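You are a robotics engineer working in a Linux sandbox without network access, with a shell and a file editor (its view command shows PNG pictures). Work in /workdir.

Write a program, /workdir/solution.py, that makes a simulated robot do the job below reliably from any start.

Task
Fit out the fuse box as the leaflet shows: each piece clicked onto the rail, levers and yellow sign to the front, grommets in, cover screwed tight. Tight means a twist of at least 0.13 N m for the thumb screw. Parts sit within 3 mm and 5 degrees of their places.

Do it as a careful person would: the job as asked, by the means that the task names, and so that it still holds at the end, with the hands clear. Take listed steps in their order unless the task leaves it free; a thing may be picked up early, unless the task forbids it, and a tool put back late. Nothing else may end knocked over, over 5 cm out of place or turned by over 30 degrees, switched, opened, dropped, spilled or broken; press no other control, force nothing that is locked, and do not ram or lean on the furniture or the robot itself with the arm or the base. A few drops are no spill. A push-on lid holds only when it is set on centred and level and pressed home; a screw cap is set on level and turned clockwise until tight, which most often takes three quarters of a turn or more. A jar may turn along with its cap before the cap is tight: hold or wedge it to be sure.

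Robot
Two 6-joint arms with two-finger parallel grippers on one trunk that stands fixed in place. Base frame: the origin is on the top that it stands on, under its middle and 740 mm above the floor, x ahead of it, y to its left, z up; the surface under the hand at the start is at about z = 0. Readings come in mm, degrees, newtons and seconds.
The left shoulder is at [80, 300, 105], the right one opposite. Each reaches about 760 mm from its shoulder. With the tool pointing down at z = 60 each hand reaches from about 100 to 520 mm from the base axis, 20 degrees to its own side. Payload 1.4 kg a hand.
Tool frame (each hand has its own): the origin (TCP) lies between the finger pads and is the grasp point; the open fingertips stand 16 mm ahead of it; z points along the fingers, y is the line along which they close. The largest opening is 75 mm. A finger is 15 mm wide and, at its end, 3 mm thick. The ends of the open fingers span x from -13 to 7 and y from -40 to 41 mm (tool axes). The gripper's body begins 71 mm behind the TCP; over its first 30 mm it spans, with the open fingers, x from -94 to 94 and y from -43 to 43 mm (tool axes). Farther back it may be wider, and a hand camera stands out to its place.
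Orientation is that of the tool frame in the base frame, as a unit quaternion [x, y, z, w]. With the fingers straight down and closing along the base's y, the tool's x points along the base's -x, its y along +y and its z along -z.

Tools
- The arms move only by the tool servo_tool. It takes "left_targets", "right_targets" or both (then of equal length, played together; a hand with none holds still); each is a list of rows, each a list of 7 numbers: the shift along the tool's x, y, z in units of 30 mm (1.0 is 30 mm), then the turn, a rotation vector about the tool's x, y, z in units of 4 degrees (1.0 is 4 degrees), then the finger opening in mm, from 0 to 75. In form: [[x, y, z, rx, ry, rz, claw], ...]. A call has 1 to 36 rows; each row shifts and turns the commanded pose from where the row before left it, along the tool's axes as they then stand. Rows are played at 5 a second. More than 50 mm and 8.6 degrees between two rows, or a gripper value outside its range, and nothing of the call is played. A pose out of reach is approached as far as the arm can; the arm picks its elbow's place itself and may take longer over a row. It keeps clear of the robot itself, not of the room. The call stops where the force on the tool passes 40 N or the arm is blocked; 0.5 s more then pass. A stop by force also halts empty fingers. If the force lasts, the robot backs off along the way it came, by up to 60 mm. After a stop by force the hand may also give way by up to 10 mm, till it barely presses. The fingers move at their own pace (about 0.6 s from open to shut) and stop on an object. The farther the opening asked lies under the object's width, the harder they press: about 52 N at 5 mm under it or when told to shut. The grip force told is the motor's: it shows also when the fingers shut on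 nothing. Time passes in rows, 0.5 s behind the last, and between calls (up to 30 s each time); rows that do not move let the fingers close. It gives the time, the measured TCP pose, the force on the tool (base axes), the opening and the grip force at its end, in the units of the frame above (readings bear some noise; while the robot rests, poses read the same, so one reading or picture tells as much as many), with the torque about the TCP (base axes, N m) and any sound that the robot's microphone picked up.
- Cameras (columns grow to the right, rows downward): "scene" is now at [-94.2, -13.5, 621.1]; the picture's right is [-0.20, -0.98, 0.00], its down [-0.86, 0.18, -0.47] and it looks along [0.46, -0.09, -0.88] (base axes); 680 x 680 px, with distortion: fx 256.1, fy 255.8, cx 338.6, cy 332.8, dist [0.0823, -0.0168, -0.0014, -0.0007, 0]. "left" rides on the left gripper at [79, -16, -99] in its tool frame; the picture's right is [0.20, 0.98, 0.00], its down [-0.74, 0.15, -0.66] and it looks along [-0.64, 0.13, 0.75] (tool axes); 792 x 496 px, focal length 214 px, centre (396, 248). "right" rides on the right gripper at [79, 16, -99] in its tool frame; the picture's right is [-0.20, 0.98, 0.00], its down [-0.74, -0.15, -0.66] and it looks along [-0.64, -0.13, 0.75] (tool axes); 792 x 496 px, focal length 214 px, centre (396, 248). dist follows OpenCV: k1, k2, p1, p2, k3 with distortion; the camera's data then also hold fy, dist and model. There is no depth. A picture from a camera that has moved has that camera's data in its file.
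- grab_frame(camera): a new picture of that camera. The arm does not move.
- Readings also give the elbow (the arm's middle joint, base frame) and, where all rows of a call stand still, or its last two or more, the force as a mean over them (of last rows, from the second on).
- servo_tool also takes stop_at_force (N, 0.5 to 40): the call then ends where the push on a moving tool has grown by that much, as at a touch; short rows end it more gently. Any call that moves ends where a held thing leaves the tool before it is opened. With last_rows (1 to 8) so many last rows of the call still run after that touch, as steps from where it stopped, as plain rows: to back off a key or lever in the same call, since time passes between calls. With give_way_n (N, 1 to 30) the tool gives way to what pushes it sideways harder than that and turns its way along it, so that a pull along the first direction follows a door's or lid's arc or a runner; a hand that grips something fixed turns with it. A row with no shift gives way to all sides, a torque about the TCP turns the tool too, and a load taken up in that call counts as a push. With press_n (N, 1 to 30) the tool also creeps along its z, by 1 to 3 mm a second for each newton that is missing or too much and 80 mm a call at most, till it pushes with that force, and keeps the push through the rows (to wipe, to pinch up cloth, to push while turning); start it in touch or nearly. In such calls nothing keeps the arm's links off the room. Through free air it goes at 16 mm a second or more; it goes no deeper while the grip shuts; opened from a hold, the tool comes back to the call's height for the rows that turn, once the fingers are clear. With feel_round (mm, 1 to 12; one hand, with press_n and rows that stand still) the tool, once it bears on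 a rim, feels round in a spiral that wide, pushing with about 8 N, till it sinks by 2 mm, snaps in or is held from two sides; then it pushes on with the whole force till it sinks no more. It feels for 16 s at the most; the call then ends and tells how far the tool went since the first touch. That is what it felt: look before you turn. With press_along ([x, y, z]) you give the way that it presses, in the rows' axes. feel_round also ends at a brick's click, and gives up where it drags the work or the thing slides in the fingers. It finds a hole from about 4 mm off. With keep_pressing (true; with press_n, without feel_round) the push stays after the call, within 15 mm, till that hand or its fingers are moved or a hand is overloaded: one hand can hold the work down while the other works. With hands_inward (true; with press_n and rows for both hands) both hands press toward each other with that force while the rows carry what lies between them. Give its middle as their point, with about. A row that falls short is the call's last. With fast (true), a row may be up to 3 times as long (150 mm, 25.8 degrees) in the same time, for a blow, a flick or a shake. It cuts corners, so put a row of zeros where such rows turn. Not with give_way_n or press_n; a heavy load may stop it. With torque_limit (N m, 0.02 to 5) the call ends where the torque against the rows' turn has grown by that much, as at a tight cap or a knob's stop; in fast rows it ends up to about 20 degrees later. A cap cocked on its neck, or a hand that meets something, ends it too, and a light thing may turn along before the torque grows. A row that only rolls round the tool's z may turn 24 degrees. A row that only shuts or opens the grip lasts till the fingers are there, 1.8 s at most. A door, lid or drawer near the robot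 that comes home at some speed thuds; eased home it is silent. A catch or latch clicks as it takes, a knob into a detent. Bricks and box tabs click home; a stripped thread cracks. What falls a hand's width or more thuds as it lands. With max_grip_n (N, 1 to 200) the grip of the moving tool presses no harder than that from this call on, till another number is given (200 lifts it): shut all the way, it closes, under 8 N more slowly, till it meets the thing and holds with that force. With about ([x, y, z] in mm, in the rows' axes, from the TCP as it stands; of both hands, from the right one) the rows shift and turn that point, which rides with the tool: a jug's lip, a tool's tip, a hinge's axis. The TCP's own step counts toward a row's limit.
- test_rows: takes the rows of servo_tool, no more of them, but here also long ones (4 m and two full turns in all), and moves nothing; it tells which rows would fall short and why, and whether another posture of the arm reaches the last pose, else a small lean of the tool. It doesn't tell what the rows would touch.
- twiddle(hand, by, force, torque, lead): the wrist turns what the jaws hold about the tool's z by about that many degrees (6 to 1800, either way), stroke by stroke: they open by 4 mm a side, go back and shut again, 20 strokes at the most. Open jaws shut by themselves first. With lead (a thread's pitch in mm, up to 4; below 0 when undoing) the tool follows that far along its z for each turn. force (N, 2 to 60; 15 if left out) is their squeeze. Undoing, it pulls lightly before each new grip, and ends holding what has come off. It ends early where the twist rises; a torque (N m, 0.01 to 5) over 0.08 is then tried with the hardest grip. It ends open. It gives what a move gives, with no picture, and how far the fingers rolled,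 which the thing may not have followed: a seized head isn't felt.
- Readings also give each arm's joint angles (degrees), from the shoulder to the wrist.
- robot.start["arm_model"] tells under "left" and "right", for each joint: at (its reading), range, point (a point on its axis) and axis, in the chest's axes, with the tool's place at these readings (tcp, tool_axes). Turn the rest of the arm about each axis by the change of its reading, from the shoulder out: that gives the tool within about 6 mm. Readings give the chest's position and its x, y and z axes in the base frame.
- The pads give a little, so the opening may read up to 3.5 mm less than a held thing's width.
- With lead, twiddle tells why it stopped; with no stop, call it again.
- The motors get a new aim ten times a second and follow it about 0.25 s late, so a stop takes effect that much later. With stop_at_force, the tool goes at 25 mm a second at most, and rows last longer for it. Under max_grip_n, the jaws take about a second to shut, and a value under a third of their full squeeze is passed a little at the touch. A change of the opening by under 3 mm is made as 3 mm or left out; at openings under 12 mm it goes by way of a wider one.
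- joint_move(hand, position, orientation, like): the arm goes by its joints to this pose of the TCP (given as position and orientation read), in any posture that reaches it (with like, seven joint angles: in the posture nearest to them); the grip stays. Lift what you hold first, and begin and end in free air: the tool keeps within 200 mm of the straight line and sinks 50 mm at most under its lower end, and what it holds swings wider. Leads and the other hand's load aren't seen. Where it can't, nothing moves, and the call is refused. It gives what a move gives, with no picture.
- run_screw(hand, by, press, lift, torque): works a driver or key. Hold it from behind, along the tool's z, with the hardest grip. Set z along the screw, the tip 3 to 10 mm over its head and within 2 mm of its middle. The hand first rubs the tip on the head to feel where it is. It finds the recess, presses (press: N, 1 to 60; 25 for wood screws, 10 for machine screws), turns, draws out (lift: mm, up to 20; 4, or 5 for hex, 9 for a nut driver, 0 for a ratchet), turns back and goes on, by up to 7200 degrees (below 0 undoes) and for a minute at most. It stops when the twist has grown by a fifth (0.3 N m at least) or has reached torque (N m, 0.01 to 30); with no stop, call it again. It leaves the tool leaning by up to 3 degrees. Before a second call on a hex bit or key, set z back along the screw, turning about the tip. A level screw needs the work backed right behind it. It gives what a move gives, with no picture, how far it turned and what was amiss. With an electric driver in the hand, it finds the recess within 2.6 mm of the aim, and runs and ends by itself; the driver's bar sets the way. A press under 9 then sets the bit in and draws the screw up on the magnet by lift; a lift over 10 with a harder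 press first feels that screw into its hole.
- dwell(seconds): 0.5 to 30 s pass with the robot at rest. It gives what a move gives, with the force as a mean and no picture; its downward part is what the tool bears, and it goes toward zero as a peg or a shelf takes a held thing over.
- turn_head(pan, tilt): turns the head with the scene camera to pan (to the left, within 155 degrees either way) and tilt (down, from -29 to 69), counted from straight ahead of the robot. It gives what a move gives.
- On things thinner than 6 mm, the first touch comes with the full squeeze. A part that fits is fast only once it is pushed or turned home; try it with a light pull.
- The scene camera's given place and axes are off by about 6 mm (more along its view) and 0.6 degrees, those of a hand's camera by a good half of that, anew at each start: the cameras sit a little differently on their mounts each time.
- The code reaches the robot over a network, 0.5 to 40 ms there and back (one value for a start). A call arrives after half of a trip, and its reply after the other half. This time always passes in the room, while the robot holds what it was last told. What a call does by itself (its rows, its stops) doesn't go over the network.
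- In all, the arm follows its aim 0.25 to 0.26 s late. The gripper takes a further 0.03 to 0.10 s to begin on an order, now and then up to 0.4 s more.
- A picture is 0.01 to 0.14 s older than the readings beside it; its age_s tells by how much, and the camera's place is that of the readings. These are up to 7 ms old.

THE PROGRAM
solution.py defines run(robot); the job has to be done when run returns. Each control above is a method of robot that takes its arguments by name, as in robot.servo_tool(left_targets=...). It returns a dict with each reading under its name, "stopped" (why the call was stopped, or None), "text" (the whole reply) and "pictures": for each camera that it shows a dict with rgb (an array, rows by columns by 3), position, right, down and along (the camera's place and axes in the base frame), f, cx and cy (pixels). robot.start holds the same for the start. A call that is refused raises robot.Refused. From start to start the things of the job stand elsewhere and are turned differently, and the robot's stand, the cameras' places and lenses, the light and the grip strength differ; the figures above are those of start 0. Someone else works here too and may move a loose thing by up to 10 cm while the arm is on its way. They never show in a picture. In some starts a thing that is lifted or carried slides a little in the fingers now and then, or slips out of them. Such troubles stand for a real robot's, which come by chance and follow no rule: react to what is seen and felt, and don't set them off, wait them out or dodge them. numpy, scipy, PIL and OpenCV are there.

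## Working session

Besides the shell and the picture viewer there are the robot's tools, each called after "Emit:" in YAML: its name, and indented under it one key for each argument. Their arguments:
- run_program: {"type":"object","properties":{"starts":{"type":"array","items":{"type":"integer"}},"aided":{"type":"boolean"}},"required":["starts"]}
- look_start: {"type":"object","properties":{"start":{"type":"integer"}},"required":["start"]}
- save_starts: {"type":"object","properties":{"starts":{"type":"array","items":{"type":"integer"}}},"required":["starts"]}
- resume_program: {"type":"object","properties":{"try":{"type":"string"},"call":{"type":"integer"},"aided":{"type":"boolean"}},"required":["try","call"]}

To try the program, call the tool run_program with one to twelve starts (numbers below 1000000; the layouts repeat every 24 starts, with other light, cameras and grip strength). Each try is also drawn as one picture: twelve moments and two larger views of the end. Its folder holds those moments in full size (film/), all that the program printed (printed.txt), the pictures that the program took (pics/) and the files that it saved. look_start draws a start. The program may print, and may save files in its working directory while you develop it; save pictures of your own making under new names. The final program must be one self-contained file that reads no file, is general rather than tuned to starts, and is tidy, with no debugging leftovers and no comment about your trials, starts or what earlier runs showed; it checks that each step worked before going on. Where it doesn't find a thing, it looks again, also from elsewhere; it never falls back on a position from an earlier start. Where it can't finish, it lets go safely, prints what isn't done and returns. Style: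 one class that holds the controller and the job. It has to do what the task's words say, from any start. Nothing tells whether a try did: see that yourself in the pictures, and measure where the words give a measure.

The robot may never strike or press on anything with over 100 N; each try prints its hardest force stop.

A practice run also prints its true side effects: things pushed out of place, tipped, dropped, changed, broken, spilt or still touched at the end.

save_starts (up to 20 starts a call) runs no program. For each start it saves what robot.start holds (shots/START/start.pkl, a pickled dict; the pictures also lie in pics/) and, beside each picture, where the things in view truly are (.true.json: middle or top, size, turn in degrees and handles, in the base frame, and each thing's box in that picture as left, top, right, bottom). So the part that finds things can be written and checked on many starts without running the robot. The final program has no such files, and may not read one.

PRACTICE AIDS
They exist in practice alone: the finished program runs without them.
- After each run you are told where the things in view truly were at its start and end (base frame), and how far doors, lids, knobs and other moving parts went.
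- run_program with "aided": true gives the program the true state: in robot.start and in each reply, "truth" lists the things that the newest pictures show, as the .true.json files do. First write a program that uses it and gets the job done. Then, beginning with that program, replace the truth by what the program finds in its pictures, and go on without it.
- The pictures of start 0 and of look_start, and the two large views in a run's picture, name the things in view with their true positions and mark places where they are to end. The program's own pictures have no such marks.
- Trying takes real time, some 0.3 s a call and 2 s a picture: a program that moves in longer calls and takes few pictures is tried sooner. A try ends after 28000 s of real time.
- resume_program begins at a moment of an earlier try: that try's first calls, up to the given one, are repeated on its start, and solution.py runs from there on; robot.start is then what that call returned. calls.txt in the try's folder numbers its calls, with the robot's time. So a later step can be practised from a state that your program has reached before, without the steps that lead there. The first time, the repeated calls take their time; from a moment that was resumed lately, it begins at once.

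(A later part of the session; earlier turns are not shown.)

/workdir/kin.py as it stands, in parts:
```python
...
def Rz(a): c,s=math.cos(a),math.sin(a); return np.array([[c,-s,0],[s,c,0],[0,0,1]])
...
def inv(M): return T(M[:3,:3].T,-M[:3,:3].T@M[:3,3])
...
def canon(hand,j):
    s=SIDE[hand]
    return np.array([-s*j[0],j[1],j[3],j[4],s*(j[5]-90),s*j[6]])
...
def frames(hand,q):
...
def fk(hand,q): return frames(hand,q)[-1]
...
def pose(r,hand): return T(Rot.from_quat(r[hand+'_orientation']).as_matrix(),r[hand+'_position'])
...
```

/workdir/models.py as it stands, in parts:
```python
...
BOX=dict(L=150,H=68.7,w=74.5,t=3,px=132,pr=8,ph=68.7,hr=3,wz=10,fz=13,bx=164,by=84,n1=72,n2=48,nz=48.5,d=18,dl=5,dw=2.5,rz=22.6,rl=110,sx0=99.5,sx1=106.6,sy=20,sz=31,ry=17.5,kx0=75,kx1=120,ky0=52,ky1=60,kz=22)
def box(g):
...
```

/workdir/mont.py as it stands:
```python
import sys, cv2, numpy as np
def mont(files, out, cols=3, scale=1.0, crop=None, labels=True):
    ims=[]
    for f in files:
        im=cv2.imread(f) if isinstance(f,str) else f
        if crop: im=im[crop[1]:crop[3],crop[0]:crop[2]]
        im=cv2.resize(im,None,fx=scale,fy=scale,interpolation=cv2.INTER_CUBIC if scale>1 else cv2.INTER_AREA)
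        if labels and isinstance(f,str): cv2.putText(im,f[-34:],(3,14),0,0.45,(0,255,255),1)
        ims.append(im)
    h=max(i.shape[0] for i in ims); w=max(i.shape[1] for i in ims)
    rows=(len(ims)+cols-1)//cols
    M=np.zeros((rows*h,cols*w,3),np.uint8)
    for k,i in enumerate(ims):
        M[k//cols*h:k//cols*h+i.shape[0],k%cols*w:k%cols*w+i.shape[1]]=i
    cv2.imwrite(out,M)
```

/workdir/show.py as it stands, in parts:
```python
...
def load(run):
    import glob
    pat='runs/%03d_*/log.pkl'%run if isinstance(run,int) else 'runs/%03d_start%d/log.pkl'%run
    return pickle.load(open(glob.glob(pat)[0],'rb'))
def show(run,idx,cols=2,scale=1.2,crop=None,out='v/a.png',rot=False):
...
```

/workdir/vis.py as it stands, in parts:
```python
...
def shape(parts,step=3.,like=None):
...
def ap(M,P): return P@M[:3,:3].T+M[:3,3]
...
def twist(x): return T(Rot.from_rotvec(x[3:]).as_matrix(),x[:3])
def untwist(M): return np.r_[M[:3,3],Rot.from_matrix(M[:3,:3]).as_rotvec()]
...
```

```bash
cd /workdir && cat m_fing.py && cat m_box.py && cat solution.py && cat shots/3/pics/000_scene.true.json | head -80
```

```text
from vis import *
from show import load,camT,mont,zoom
import pickle,json
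def fingers(g,w=75,m=1):
    out=[]
    for sg in (-1,1):
        def fr(x0,x1,y0,y1,z): return [(x,m*sg*(w/2+t),z) for x in (x0,x1) for t in (y0,y1)]
        A=sg<0
        tip=fr(g.x0,g.x1,g.g0,g.t0,g.zt); mid=fr(g.xm0,g.xm1,g.g1,g.t1,g.zm); top=fr(g.xb0,g.xb1,g.g2,g.t2 if A else g.u2,g.zb if A else g.ub); base=fr(g.xb0,g.xb1,g.g2,g.t3 if A else g.u3,g.zA if A else g.zB)
        out+=[(np.array(tip+mid),DARK),(np.array(mid+top),DARK),(np.array(top+base),DARK)]
    return out
def palm(w=75,m=1):
    return [(block((-92,8),(m*(w/2-37),m*(w/2+20)),(-76,-61)),DARK),(block((-85,2),(-46,46),(-96,-63)),DARK),(disc(-44,0,31,(-165,-90)),DARK)]
P=dict(g0=0,g1=0.3,g2=2,x0=-5,x1=6,t0=2,zt=16,xm0=-25,xm1=7,t1=6.2,zm=-14,xb0=-50,xb1=7,t2=23,u2=23,zb=-53,ub=-48,t3=23,u3=23,zA=-61,zB=-67)
def grid(views,make):
    g=np.arange(-10,10.1,1.25); G=np.stack(np.meshgrid(g,g,g,indexing='ij'),-1).reshape(-1,3); S=np.zeros(len(G))
    for v,kw in views:
        s=make(kw); e=outline(v,[(s,np.eye(4)),(shape(palm(**kw)),np.eye(4))],floor=1000)
        b=cv2.GaussianBlur(np.log(v.im.mean(2)+.05),(0,0),1.3); gx=cv2.Sobel(b,-1,1,0)/8; gy=cv2.Sobel(b,-1,0,1)/8
        uv=project(v,s.P[e.k][None]+G[:,None]).astype('f4')
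        r=(cv2.remap(gx,uv[...,0],uv[...,1],1)*e.N[:,0]+cv2.remap(gy,uv[...,0],uv[...,1],1)*e.N[:,1])*np.sign(e.con.sum(1))
        S+=np.clip(r,0,.12).sum(1)
    return G[S.argmax()]
if __name__=='__main__':
    np.set_printoptions(precision=2,suppress=True,linewidth=200)
    items=[]
    def add(p,X,w,m,tag):
        v=view(p,X); items.append(NS(v=v,M=np.eye(4),M0=np.eye(4),others=[],kw=dict(w=w,m=m),floor=1000,sigma=(8,8,8,.4,.4,.4),tag=tag))
    for s in (1,6,13,20):
        L=load((7,s))
        for h in ('left','right'):
            for e in L[:8]:
                if e['cam']==h: add(e['pic'],inv(pose(e['r'],h))@camT(e['pic']),e['r'][h+'_width'],SIDE[h],(s,h))
    for s in range(24):
      st=pickle.load(open('shots/%d/start.pkl'%s,'rb'))
      for h in ('left','right'):
        p=st['pictures'][h]; add(p,inv(pose(st,h))@camT(p),st[h+'_width'],SIDE[h],(s,h))
    def init(items):
      for it in items:
        it.M=T(p=grid([(it.v,it.kw)],lambda kw:shape(fingers(NS(**P),**kw),2))); it.others=[(shape(palm(**it.kw)),it.M)]
    init(items[:32])
    P=refine_model(fingers,P,items[:32],rounds=(4,3,3,2,2,2,1.5,1.5),fixed=('g0','zt','x1'),step=2)
    A=np.array([np.r_[untwist(it.M)*[1,1,1,1/D,1/D,1/D],it.F.score] for it in items[:32]]); print(A.reshape(8,4,7).mean(1)); print(A.reshape(8,4,7).std(1).mean(0))
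    init(items[32:])
    for it in items[32:]:
        it.F=fit(it.v,shape(fingers(NS(**P),**it.kw),2),it.M0,it.others,it.sigma,reach=(3,2,2),start=it.M,floor=1000); it.M=it.F.M
    A=np.array([np.r_[untwist(it.M)*[1,1,1,1/D,1/D,1/D],it.F.score] for it in items[32:]])
    print(A.mean(0),A.std(0)); print(A[[2,3,6,12,13]]); print(np.sort(A[:,6])[:8])
    ims=[draw(it.v,[(it.s,it.M)]+it.others,[0],crop=(190,190,610,400),s=2,floor=1000) for it in (items[0],items[4],items[2],items[7])]
    mont(ims,'v/a.png',2)
from models import *
from show import load,camT,mont,zoom
from m_fing import grid
import pickle
np.set_printoptions(precision=2,suppress=True,linewidth=200)
def handeye(es,h):
    """camera in tool frame"""
    X=inv(pose(es[0]['r'],h))@camT(es[0]['pic']); vs=[(view(e['pic'],X),dict(w=e['r'][h+'_width'],m=SIDE[h])) for e in es]
    M=T(p=grid(vs,lambda kw:shape(fingers(**kw),2))); H=0;b=0
    for v,kw in vs:
        F=fit(v,shape(fingers(**kw),2),np.eye(4),[(shape(palm(**kw)),M)],(8,8,8,.2,.2,.2),reach=(3,2,2),start=M,floor=1000); H=H+F.H; b=b+F.H@untwist(F.M)
    return inv(twist(np.linalg.solve(H,b)))@X
def mkview(e,X,h='left'):
    Tl=pose(e['r'],h); w=e['r'][h+'_width']
    return view(e['pic'],Tl@X),[(shape(fingers(w,SIDE[h])+palm(w,SIDE[h]),50),Tl)]
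if __name__=='__main__':
    items=[]; sb=shape(box(NS(**BOX)),5)
    for run in (5,(7,1),(7,6),(7,13),(7,20)):
        L=load(run); X=handeye([L[i] for i in ((17,18,19) if run==5 else (0,2,4,6))],'left')
        B=T(Rz(-90*D),(280,350,0)); its=[]
        for e in L:
            if e['tag']!='box': continue
            v,o=mkview(e,X)
            F=max((fit(v,sb,B@T(Rz(a*D)),o,(15,15,10,3,3,4),reach=(8,5,3,2,2),search=30) for a in (-2,2)),key=lambda F:F.score)
            its.append(NS(v=v,M=F.M,others=o,e=e,X=X,run=run,score=F.score))
        A=np.array([np.r_[i.M[:3,3],Rot.from_matrix(i.M[:3,:3]).as_euler('ZYX',degrees=True),i.score] for i in its])
        print(run,np.median(A,0),A.std(0),np.sort(A[:,6])[:5])
        items+=[i for i in its if i.score>.3]
    P=refine_model(box,BOX,items[:14]+items[14::3],rounds=(4,3,3,2,2,2,1.5),fixed=('L',),step=4)
    pickle.dump([(i.run,i.e['r'],i.e['q'],i.X,fit(i.v,shape(box(NS(**P)),4),i.M,i.others,(20,20,20,8,8,8),reach=(3,2,2))) for i in items],open('boxfits.pkl','wb'))
    mont([draw(it.v,[(it.s,it.M)]+it.others,[0],crop=c,s=s) for it,c,s in ((items[3],(250,10,660,280),2.3),(items[7],(260,0,590,340),2.3))],'v/a.png',2)
import sys
sys.path.insert(0,'/workdir')
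from dev import *
from vis import block,ap
G=np.vstack([block((-94,7),(-60,60),(-100,-60)),block((-7,7),(-40,40),(16,16.1)),block((64,94),(-31,31),(-114,-84))])
def run(robot):
    t0=time.time()
    d=Dev(robot)
    d.sync('left'); d.sync('right')
    d.goto('left',best('left',(330,230,330),70)); d.goto('right',best('right',(330,-300,330),70))
    for w in (75,50,25,0):
        for h in ('left','right'):
            d.rows(h,[d.cmd[h]]*2,claw=w); d.pic(h,'fing')
    rng=np.random.default_rng(int(robot.start['left_position'][2]*10))
    n=0;h='left'
    p=robot.start['pictures'][h]; X=inv(pose(robot.start,h))@T(np.stack([p['right'],p['down'],p['along']],1),p['position'])
    while n<30:
        M=tool(h,(rng.uniform(130,380),rng.uniform(120,560),rng.uniform(115,190)),rng.uniform(-25,50),rng.uniform(-115,115),rng.uniform(-55,55))
        s=ik(h,M,3)
        if not s: continue
        q=s[0]
        c=ap(inv(M@X),np.array([(280,230,50),(280,350,50),(280,470,50.)])); uv=c[:,:2]/c[:,2:]*213.5+[396,248]
        if ((c[:,2]>40)&(uv[:,0]>40)&(uv[:,0]<750)&(uv[:,1]>20)&((uv[:,1]<230)|(abs(uv[:,0]-396)>200)&(uv[:,1]<450))).sum()<2: continue
        ok=True
        for t in np.linspace(0,1,12):
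            P=ap(fk(h,d.q[h]+(q-d.q[h])*t),G)
            if P[:,2].min()<97 or (P[:,0]-.5*P[:,2]).max()>370 or np.hypot(P[:,0]-60,P[:,1]-300).min()<110: ok=False
        if not ok: continue
        d.goto(h,q,claw=20); d.pic(h,'box'); n+=1
    d.save(); print('real',time.time()-t0,time.ctime())
{"time_s": 0.0, "things": [{"name": "cable grommet", "centre": [335.0, -82.0, 13.0], "size": [34.0, 14.0, 27.0], "yaw": -92.0, "tilt": 0, "foot_top_z": [0.0, 27.0], "box": [489, 369, 512, 388]}, {"name": "cable grommet", "centre": [295.0, -104.0, 13.0], "size": [34.0, 14.0, 27.0], "yaw": -104.0, "tilt": 0, "foot_top_z": [0.0, 27.0], "box": [493, 389, 518, 410]}, {"name": "fuse box cover", "centre": [230.0, 88.0, 10.0], "size": [300.0, 150.0, 20.0], "yaw": -17.0, "tilt": 0, "foot_top_z": [0.0, 20.0], "box": [320, 319, 476, 458]}, {"name": "isolator", "centre": [224.0, 823.0, 18.0], "size": [36.0, 81.0, 70.0], "yaw": -111.0, "tilt": 90, "foot_top_z": [0.0, 36.0], "box": [120, 221, 166, 255]}, {"name": "trip switch", "centre": [79.0, 514.0, 18.0], "size": [36.0, 81.0, 70.0], "yaw": 18.0, "tilt": 90, "foot_top_z": [0.0, 36.0], "box": [163, 316, 215, 356]}, {"name": "cooker trip", "centre": [251.0, 706.0, 9.0], "size": [18.0, 81.0, 70.0], "yaw": 125.0, "tilt": 90, "foot_top_z": [0.0, 18.0], "box": [172, 242, 207, 269]}, {"name": "ring trip", "centre": [217.0, 591.0, 9.0], "size": [18.0, 81.0, 70.0], "yaw": 57.0, "tilt": 90, "foot_top_z": [0.0, 18.0], "box": [194, 269, 235, 300]}, {"name": "heater trip", "centre": [134.0, 758.0, 9.0], "size": [18.0, 81.0, 70.0], "yaw": 6.0, "tilt": 90, "foot_top_z": [0.0, 18.0], "box": [109, 261, 154, 293]}, {"name": "shed trip", "centre": [343.0, 619.0, 9.0], "size": [18.0, 81.0, 70.0], "yaw": -176.0, "tilt": 90, "foot_top_z": [0.0, 18.0], "box": [224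, 233, 254, 260]}, {"name": "lighting trip", "centre": [461.0, 690.0, 9.0], "size": [18.0, 81.0, 70.0], "yaw": -113.0, "tilt": 90, "foot_top_z": [0.0, 18.0], "box": [229, 205, 249, 225]}, {"name": "lighting trip", "centre": [410.0, 837.0, 9.0], "size": [18.0, 81.0, 70.0], "yaw": -54.0, "tilt": 90, "foot_top_z": [0.0, 18.0], "box": [179, 193, 210, 217]}, {"name": "blanking piece", "centre": [414.0, 511.0, 9.0], "size": [18.0, 81.0, 62.0], "yaw": -119.0, "tilt": 90, "foot_top_z": [0.0, 18.0]}, {"name": "thumb screw", "centre": [220.0, -63.0, 19.0], "size": [19.0, 19.0, 31.0], "yaw": -90.0, "tilt": 0, "foot_top_z": [3.0, 34.0], "box": [468, 411, 481, 424]}, {"name": "thumb screw", "centre": [220.0, -117.0, 19.0], "size": [19.0, 19.0, 31.0], "yaw": -90.0, "tilt": 0, "foot_top_z": [3.0, 34.0], "box": [497, 427, 511, 440]}, {"name": "leaflet", "centre": [579.0, 400.0, 133.0], "size": [420.0, 193.0, 265.0], "yaw": -90.0, "tilt": 0, "foot_top_z": [0.0, 265.0], "box": [281, 91, 467, 283]}]}
```

View /workdir/start0/pics/000_scene.png

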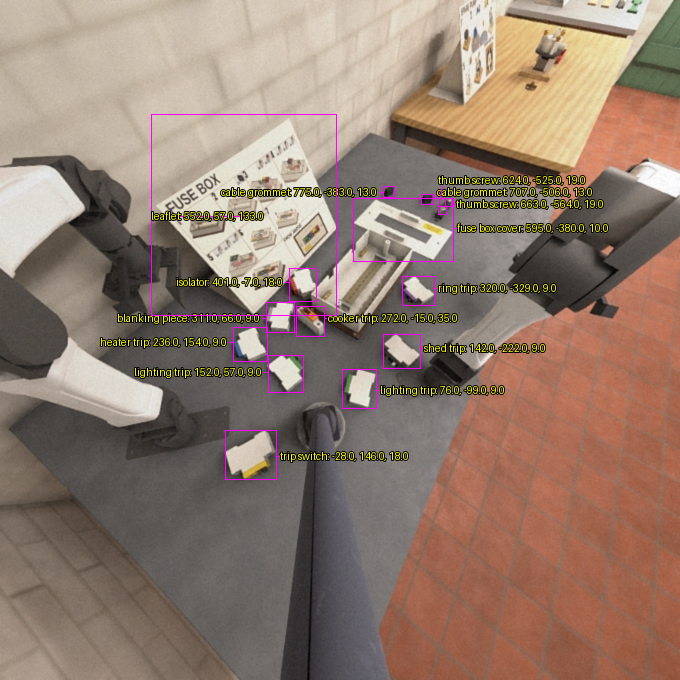

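```bash
cd /workdir && python -c "
from show import *
L=load(5)
print([(i,e['tag']) for i,e in enumerate(L)])
show(5,[22,25,28,31,34,37],cols=2,scale=1.1)
"
cat > lay.py <<'E'
import json,numpy as np,cv2
from mont import mont
ims=[]
for s in range(24):
    im=np.full((400,330,3),60,np.uint8); k=.2
    f=lambda x,y:(int(190-y*k*0.95),int(250-x*k*.95))
    im=np.full((290,380,3),60,np.uint8); f=lambda x,y:(int(195-y*k),int(220-x*k))
    T={}
    for c in ('scene','left','right'):
        for t in json.load(open(f'shots/{s}/pics/000_{c}.true.json'))['things']: T[(t['name'],tuple(t['centre']))]=t
    for t in T.values():
        a=np.radians(t['yaw']); sx,sy,sz=t['size']
        if t['tilt']>45 and 'screw' not in t['name']: sx=sz
        if t['tilt']>45 and 'screw' in t['name']: col=(0,0,255)
        elif t['tilt']<45 and t['size'][1]==81: col=(0,255,0)
        else: col=(255,255,255)
        P=[f(t['centre'][0]+u*sx/2*np.cos(a)-v*sy/2*np.sin(a),t['centre'][1]+u*sx/2*np.sin(a)+v*sy/2*np.cos(a)) for u,v in((1,1),(1,-1),(-1,-1),(-1,1))]
        cv2.polylines(im,[np.array(P)],True,col,1)
    for y in(300,-300): cv2.circle(im,f(60,y),8,(0,200,255),1); cv2.circle(im,f(60,y),96,(0,100,125),1)
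    cv2.circle(im,f(0,0),4,(255,200,0),1)
    cv2.putText(im,str(s),(3,16),0,.6,(0,255,255),2); cv2.rectangle(im,(0,0),(379,289),(0,0,0),1); ims.append(im)
mont(ims,'v/lay.png',5)
E
python lay.py
```

```text
[(0, 's'), (1, 'box'), (2, 'box'), (3, 'box'), (4, 'box'), (5, 'box'), (6, 'box'), (7, 'box'), (8, 'box'), (9, 'box'), (10, 'box'), (11, 'box'), (12, 'box'), (13, 'box'), (14, 'box'), (15, 'leaf'), (16, 'leaf'), (17, 'leaf'), (18, 'leaf'), (19, 'leaf'), (20, 'leaf'), (21, 'pieces'), (22, 'pieces'), (23, 'pieces'), (24, 'pieces'), (25, 'pieces'), (26, 'pieces'), (27, 'pieces'), (28, 'pieces'), (29, 'pieces'), (30, 'pieces'), (31, 'pieces'), (32, 'pieces'), (33, 'pieces'), (34, 'pieces'), (35, 'pieces'), (36, 'pieces'), (37, 'pieces'), (38, 'pieces'), (39, 'pieces'), (40, 'cover'), (41, 'cover'), (42, 'cover'), (43, 'cover'), (44, 'cover'), (45, 'cover'), (46, 'cover'), (47, 'cover'), (48, 'cover'), (49, 'cover'), (50, 'cover'), (51, 'cover'), (52, '')]
```

View /workdir/v/a.png

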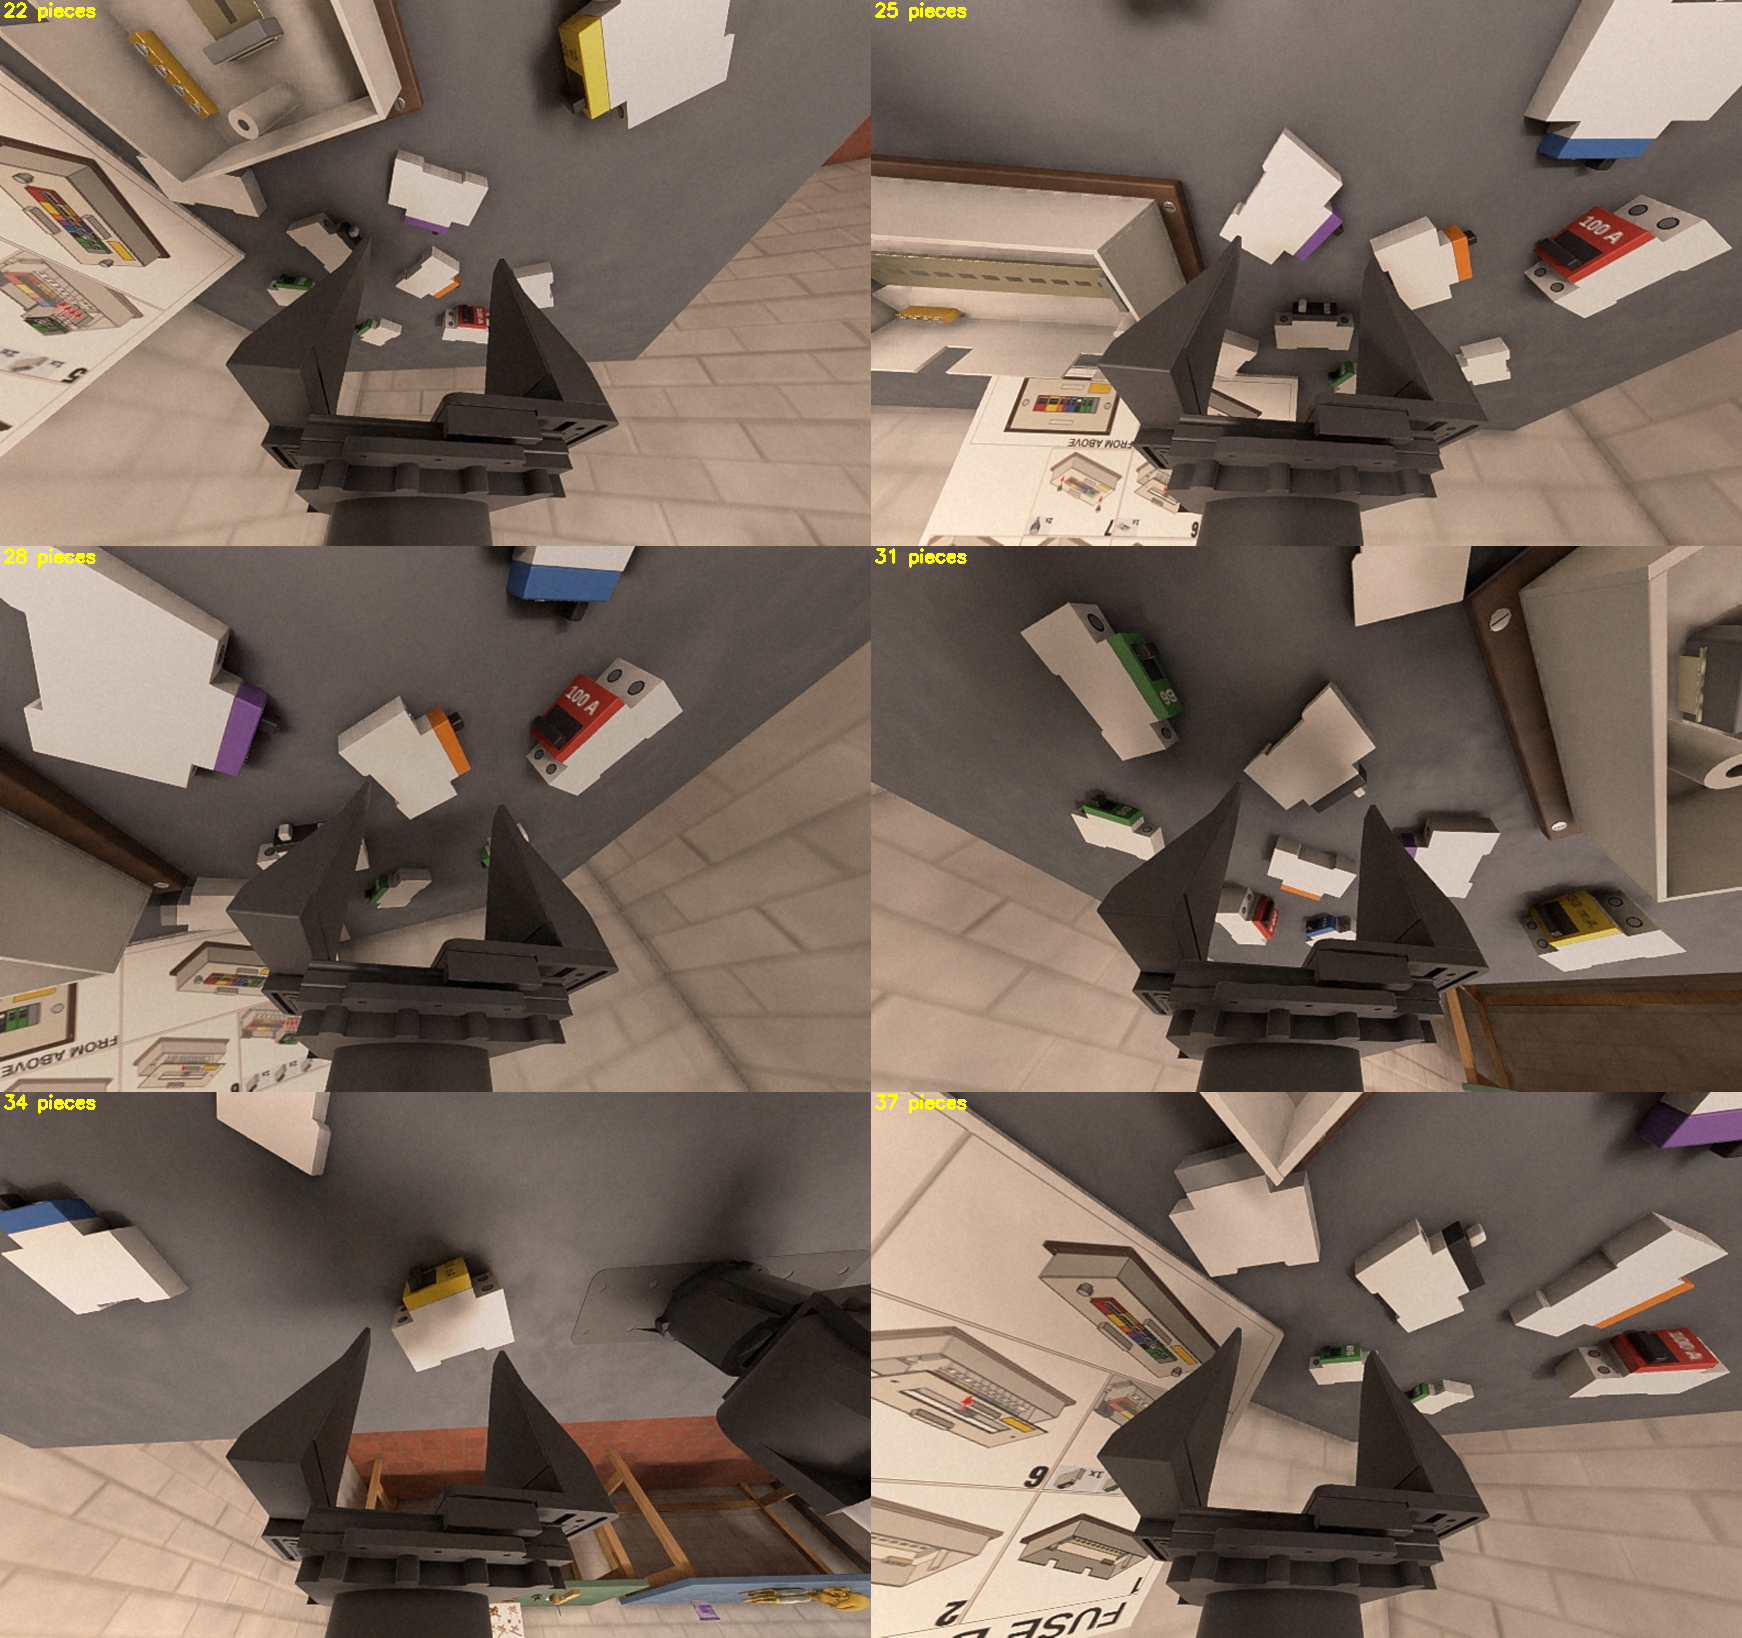

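View /workdir/v/lay.png

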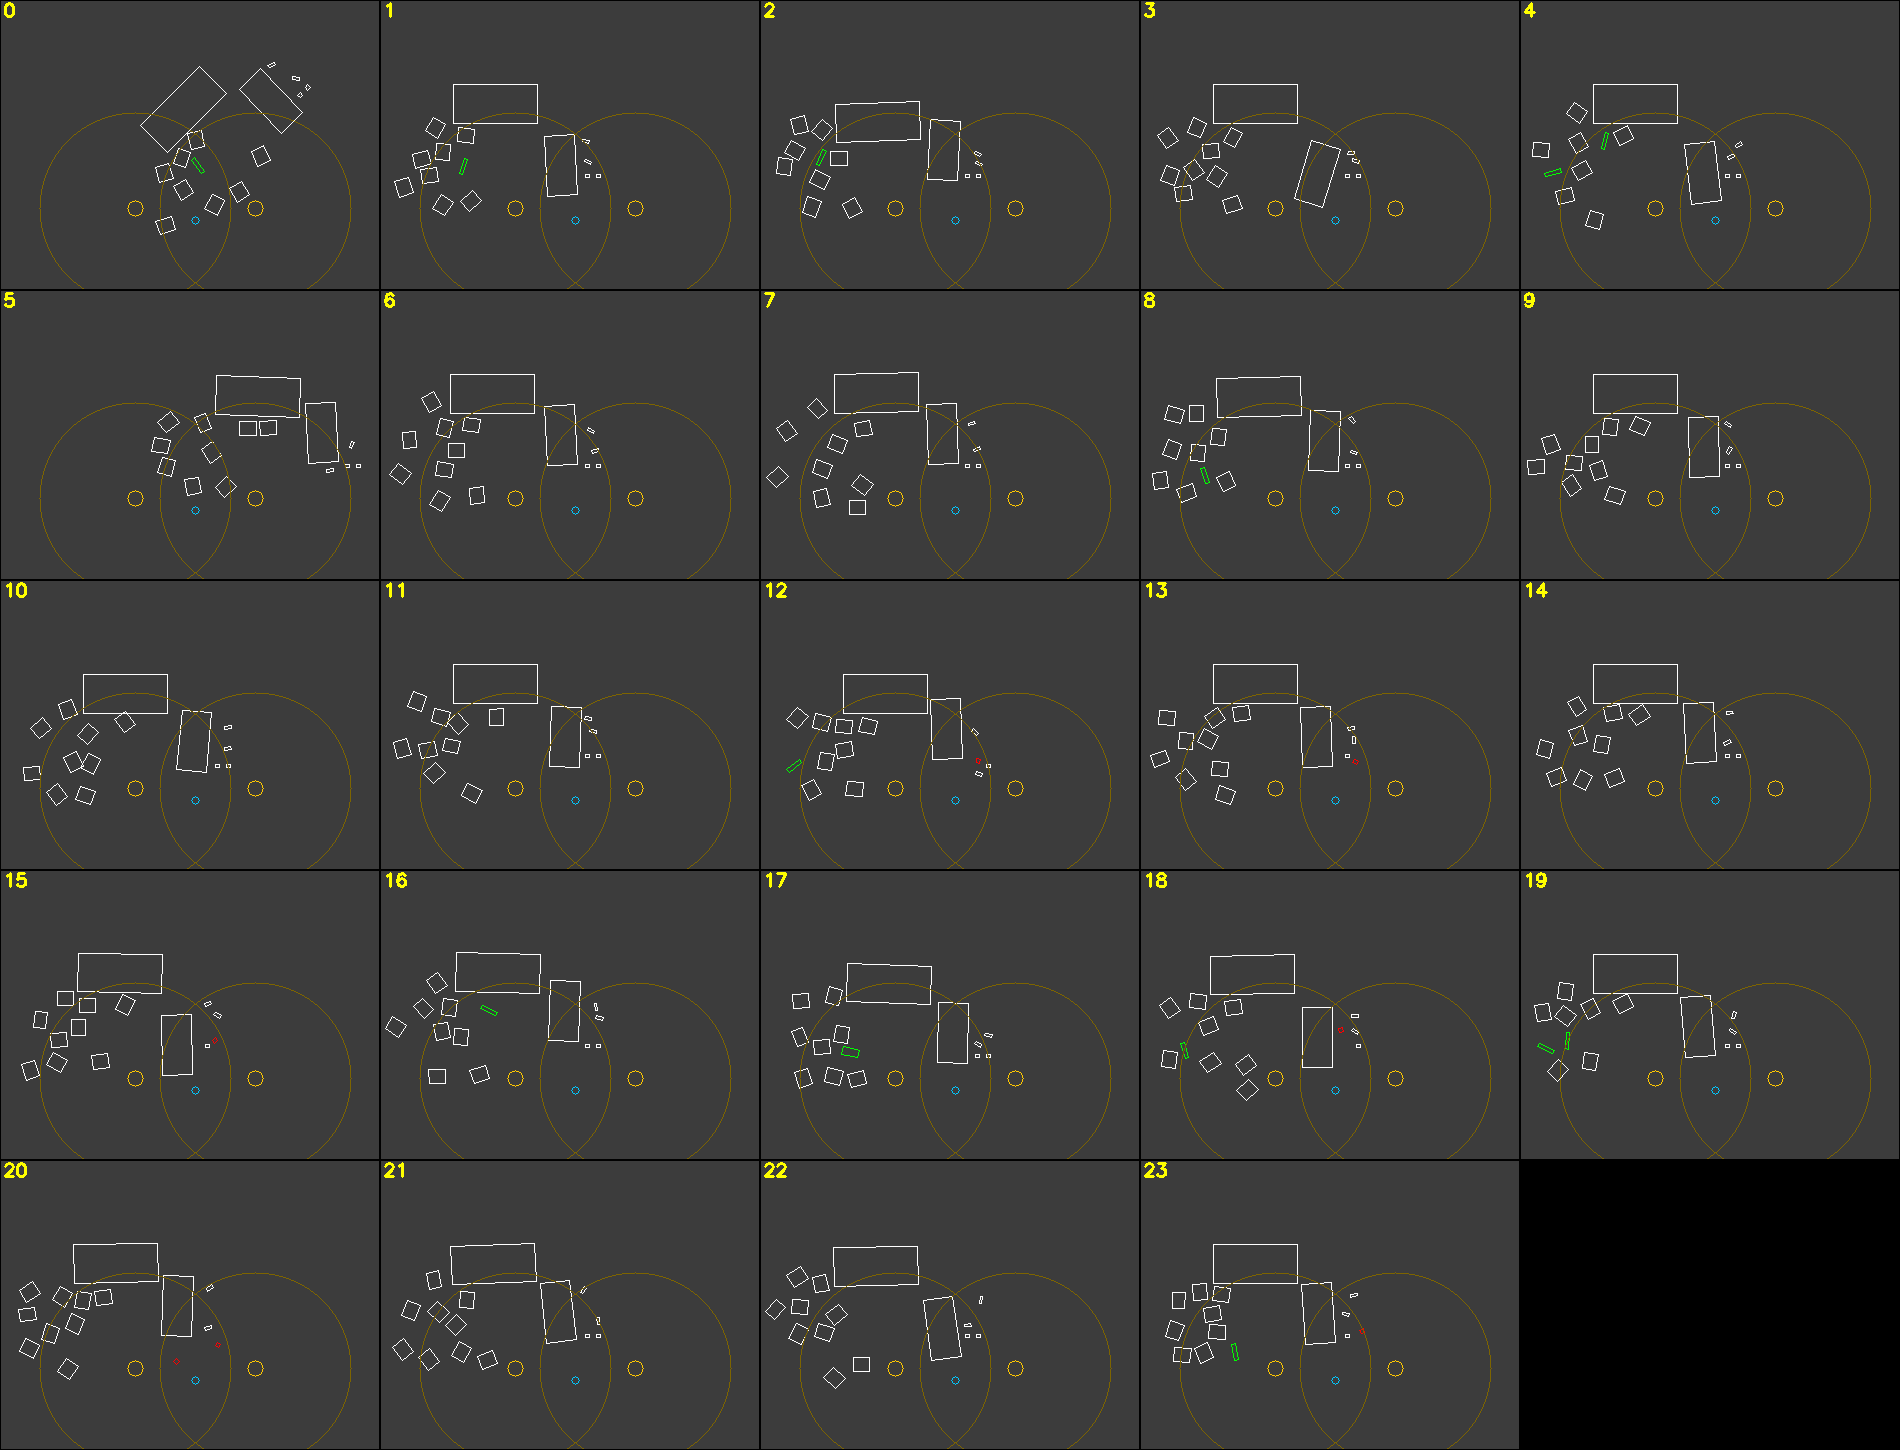

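```bash
cd /workdir && cat > a_kin.py <<'E'
import pickle
from vis import *
from scipy.optimize import least_squares
np.set_printoptions(precision=2,suppress=True,linewidth=220)
A=pickle.load(open('boxfits.pkl','rb'))
from models import *
mid=shape(box(NS(**BOX)),50).mid; c=T(p=mid)
AX=[2,1,1,1,0,2]
def torque(q):
    F=frames('left',q)
    ms=[(1.2,ap(F[1],np.array([0,0,132.]))),(1.0,ap(F[2],np.array([125,0,50.]))),(.45,ap(F[3],np.array([0,0,-55.]))),(.4,ap(F[4],np.array([0,0,-10.]))),(.7,ap(F[6],np.array([-40,0,-95.])))]
    t=np.zeros(6)
    for j in range(6):
        for k,(m,p) in enumerate(ms):
            if k+1>=j: t[j]+=np.cross(p-F[j][:3,3],[0,0,-9.81*m])@F[j][:3,AX[j]]/1000
    return t
runs=[]
for r in A:
    if r[0] not in runs: runs.append(r[0])
def solve(run,terms,show=False):
    I=[a for a in A if a[0]==run and a[4].score>.45]
    Q=np.array([canon('left',a[1]['left_joint angles']) for a in I]); TQ=np.array([torque(q) for q in Q]); E=np.array([a[2]['left'] for a in I])-Q
    Z=[inv(pose(a[1],'left'))@a[4].M for a in I]; W=[np.linalg.cholesky(np.linalg.inv(np.linalg.inv(a[4].H)*4+np.diag([.1]*3+[(.05*D)**2]*3))).T for a in I]
    B0=T(Rz(-90*D),(280,350,0))
    feats={'off':np.ones_like(Q),'sag':TQ,'lash':np.tanh(TQ/.05),'gain':Q/90,'dir':np.sign(E),'err':E,'sin':np.sin(Q*D),'cos':np.cos(Q*D)}
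    def res(x,raw=False):
        B=B0@twist(x[:6]*[1,1,1,D,D,D]); X=twist(x[6:12]*[1,1,1,D,D,D]); dq=sum(feats[t]*x[12+6*k:18+6*k] for k,t in enumerate(terms)) if terms else 0*Q
        R=np.array([untwist(inv(fk('left',q+d)@X@z@c)@B@c) for q,d,z in zip(Q,dq,Z)])
        if raw: return R
        return np.r_[np.concatenate([w@r for w,r in zip(W,R)]),x[:6]/[30,30,.5,.05,.05,5],x[6:12]/[1,1,1,.5,.5,.5],x[12:]/3]
    o=least_squares(res,np.zeros(12+6*len(terms)),loss='soft_l1')
    R=res(o.x,True)*[1,1,1,1/D,1/D,1/D]
    print(run,terms,len(I),'cost %.0f'%o.cost,'rms',R.std(0))
    if show:
        print('  B',o.x[:6],'X',o.x[6:12])
        for k,t in enumerate(terms): print('  ',t,o.x[12+6*k:18+6*k])
        print('   tq',TQ.mean(0),TQ.std(0),'E',E.std(0))
for run in runs[1:]:
    for terms in ([],['off'],['off','sag'],['off','lash'],['off','dir'],['off','gain'],['off','sag','lash'],['off','sag','lash','dir']): solve(run,terms,terms in(['off','sag'],['off','sag','lash','dir']))
E
time python a_kin.py
```

```text
(7, 1) [] 28 cost 447 rms [2.18 1.46 1.8  0.42 0.74 0.36]
(7, 1) ['off'] 28 cost 182 rms [1.12 0.59 0.73 0.2  0.3  0.28]
(7, 1) ['off', 'sag'] 28 cost 141 rms [0.97 0.6  0.44 0.22 0.18 0.27]
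  B [ 3.49  6.37  0.01 -0.07 -0.02  0.05] X [-0.08 -0.3  -0.9   0.04  0.39  0.01]
   off [ 0.15 -0.91  1.03 -0.68 -1.24  1.93]
   sag [-0.    0.09 -0.1   0.54  1.48  6.18]
   tq [0.   4.17 5.41 0.35 0.05 0.  ] [0.   2.08 0.31 0.35 0.18 0.01] E [0.3  0.36 0.46 0.34 0.26 0.32]
(7, 1) ['off', 'lash'] 28 cost 164 rms [1.14 0.65 0.68 0.19 0.22 0.27]
(7, 1) ['off', 'dir'] 28 cost 154 rms [1.   0.59 0.75 0.19 0.28 0.22]
(7, 1) ['off', 'gain'] 28 cost 140 rms [1.   0.69 0.43 0.22 0.17 0.24]
(7, 1) ['off', 'sag', 'lash'] 28 cost 136 rms [0.97 0.63 0.42 0.21 0.17 0.26]
(7, 1) ['off', 'sag', 'lash', 'dir'] 28 cost 114 rms [0.9  0.58 0.5  0.18 0.17 0.21]
  B [ 3.81  6.11  0.17 -0.2  -0.04 -0.04] X [ 0.05 -0.35 -0.72  0.06  0.36  0.02]
   off [ 0.07 -1.41  0.43 -0.5  -1.25  1.93]
   sag [-0.    0.07 -0.1   0.57  0.89 -0.09]
   lash [-0.    0.71  0.43 -0.02  0.14  0.33]
   dir [-0.07 -0.   -0.02 -0.   -0.03 -0.16]
   tq [0.   4.17 5.41 0.35 0.05 0.  ] [0.   2.08 0.31 0.35 0.18 0.01] E [0.3  0.36 0.46 0.34 0.26 0.32]
(7, 6) [] 21 cost 872 rms [7.45 2.77 3.45 0.64 1.74 0.19]
(7, 6) ['off'] 21 cost 79 rms [0.67 0.65 0.44 0.14 0.11 0.1 ]
(7, 6) ['off', 'sag'] 21 cost 60 rms [0.61 0.42 0.3  0.12 0.1  0.1 ]
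  B [-1.98 -5.24  0.23 -0.97 -0.01  0.03] X [ 0.02 -0.34 -1.07 -0.06  0.19  0.11]
   off [-0.49  0.3   1.44  1.81  1.37 -1.81]
   sag [-0.    0.01 -0.19  0.77  0.63  0.5 ]
   tq [0.   4.86 5.24 0.13 0.05 0.  ] [0.   1.47 0.21 0.2  0.26 0.01] E [0.4  0.37 0.46 0.33 0.38 0.49]
(7, 6) ['off', 'lash'] 21 cost 58 rms [0.56 0.43 0.34 0.11 0.1  0.1 ]
(7, 6) ['off', 'dir'] 21 cost 72 rms [0.47 0.66 0.51 0.14 0.1  0.06]
(7, 6) ['off', 'gain'] 21 cost 69 rms [0.58 0.59 0.29 0.14 0.1  0.11]
(7, 6) ['off', 'sag', 'lash'] 21 cost 53 rms [0.57 0.36 0.27 0.11 0.09 0.1 ]
(7, 6) ['off', 'sag', 'lash', 'dir'] 21 cost 44 rms [0.36 0.35 0.27 0.12 0.07 0.04]
  B [-0.93 -5.14  0.03 -1.03 -0.03 -0.16] X [ 0.27 -0.34 -1.07 -0.1   0.2   0.11]
   off [-0.75  0.16  0.51  1.81  1.37 -1.78]
   sag [ 0.    0.02 -0.12  0.47  0.5   0.01]
   lash [-0.    0.16  0.51  0.12  0.05  0.18]
   dir [-0.1  -0.03 -0.02 -0.01 -0.03 -0.03]
   tq [0.   4.86 5.24 0.13 0.05 0.  ] [0.   1.47 0.21 0.2  0.26 0.01] E [0.4  0.37 0.46 0.33 0.38 0.49]
(7, 13) [] 27 cost 1056 rms [6.27 4.53 3.56 1.73 1.02 0.4 ]
(7, 13) ['off'] 27 cost 188 rms [3.4  0.99 1.14 0.53 0.28 0.24]
(7, 13) ['off', 'sag'] 27 cost 149 rms [3.42 0.82 0.96 0.51 0.25 0.23]
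  B [-0.46 -3.42  0.18 -0.97  0.04  0.19] X [ 0.26 -0.4  -1.28 -0.09  0.16  0.13]
   off [ 0.86  0.26  0.37  1.22 -2.21 -2.87]
   sag [ 0.    0.03 -0.03  0.59  0.86  4.4 ]
   tq [ 0.    4.46  5.28  0.2  -0.01  0.  ] [0.   1.59 0.39 0.4  0.23 0.01] E [0.26 0.33 0.43 0.39 0.39 0.37]
(7, 13) ['off', 'lash'] 27 cost 148 rms [3.36 0.99 1.03 0.48 0.26 0.24]
(7, 13) ['off', 'dir'] 27 cost 174 rms [3.52 0.98 1.09 0.54 0.27 0.23]
(7, 13) ['off', 'gain'] 27 cost 164 rms [3.39 0.88 1.12 0.52 0.25 0.23]
(7, 13) ['off', 'sag', 'lash'] 27 cost 141 rms [3.38 0.88 0.97 0.49 0.25 0.23]
(7, 13) ['off', 'sag', 'lash', 'dir'] 27 cost 129 rms [3.44 0.83 0.97 0.49 0.25 0.23]
  B [ 0.66 -3.22 -0.12 -0.95  0.02 -0.04] X [ 0.23 -0.44 -1.97 -0.1   0.11  0.14]
   off [ 0.62  0.14  0.3   0.99 -2.21 -2.81]
   sag [-0.    0.03 -0.03  0.4   0.32 -0.05]
   lash [0.   0.14 0.3  0.09 0.06 0.3 ]
   dir [-0.1   0.02 -0.    0.02 -0.05 -0.02]
   tq [ 0.    4.46  5.28  0.2  -0.01  0.  ] [0.   1.59 0.39 0.4  0.23 0.01] E [0.26 0.33 0.43 0.39 0.39 0.37]
(7, 20) [] 25 cost 1045 rms [8.43 3.64 2.47 0.73 1.51 0.37]
(7, 20) ['off'] 25 cost 190 rms [3.61 0.77 0.5  0.35 0.24 0.35]
(7, 20) ['off', 'sag'] 25 cost 173 rms [3.58 0.75 0.38 0.28 0.17 0.33]
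  B [ 0.03 18.23  0.02 -0.12 -0.2   0.48] X [-0.24 -0.24 -1.17  0.05  0.28  0.05]
   off [ 0.08 -0.67 -0.07 -3.25  0.11 -0.11]
   sag [ 0.    0.07  0.01  0.4   0.99 10.6 ]
   tq [ 0.    4.87  5.34  0.24 -0.09  0.  ] [0.   1.29 0.32 0.32 0.16 0.01] E [0.27 0.31 0.34 0.26 0.36 0.42]
(7, 20) ['off', 'lash'] 25 cost 173 rms [3.65 0.72 0.45 0.32 0.19 0.34]
(7, 20) ['off', 'dir'] 25 cost 122 rms [3.63 0.5  0.42 0.32 0.2  0.18]
(7, 20) ['off', 'gain'] 25 cost 147 rms [3.6  0.75 0.34 0.27 0.17 0.27]
(7, 20) ['off', 'sag', 'lash'] 25 cost 166 rms [3.6  0.74 0.38 0.29 0.16 0.34]
(7, 20) ['off', 'sag', 'lash', 'dir'] 25 cost 103 rms [3.63 0.41 0.31 0.27 0.14 0.18]
  B [-0.07 18.89 -0.07 -0.17 -0.21  0.41] X [-0.08 -0.21 -1.47  0.06  0.22  0.05]
   off [ 0.04 -0.12  0.04 -3.37  0.13 -0.23]
   sag [ 0.    0.03 -0.03  0.37  0.76 -0.02]
   lash [-0.   -0.12  0.04  0.02  0.02  0.65]
   dir [-0.16  0.01 -0.02 -0.02 -0.09 -0.24]
   tq [ 0.    4.87  5.34  0.24 -0.09  0.  ] [0.   1.29 0.32 0.32 0.16 0.01] E [0.27 0.31 0.34 0.26 0.36 0.42]
real	0m35.323s
user	0m35.282s
sys	0m0.047s
```

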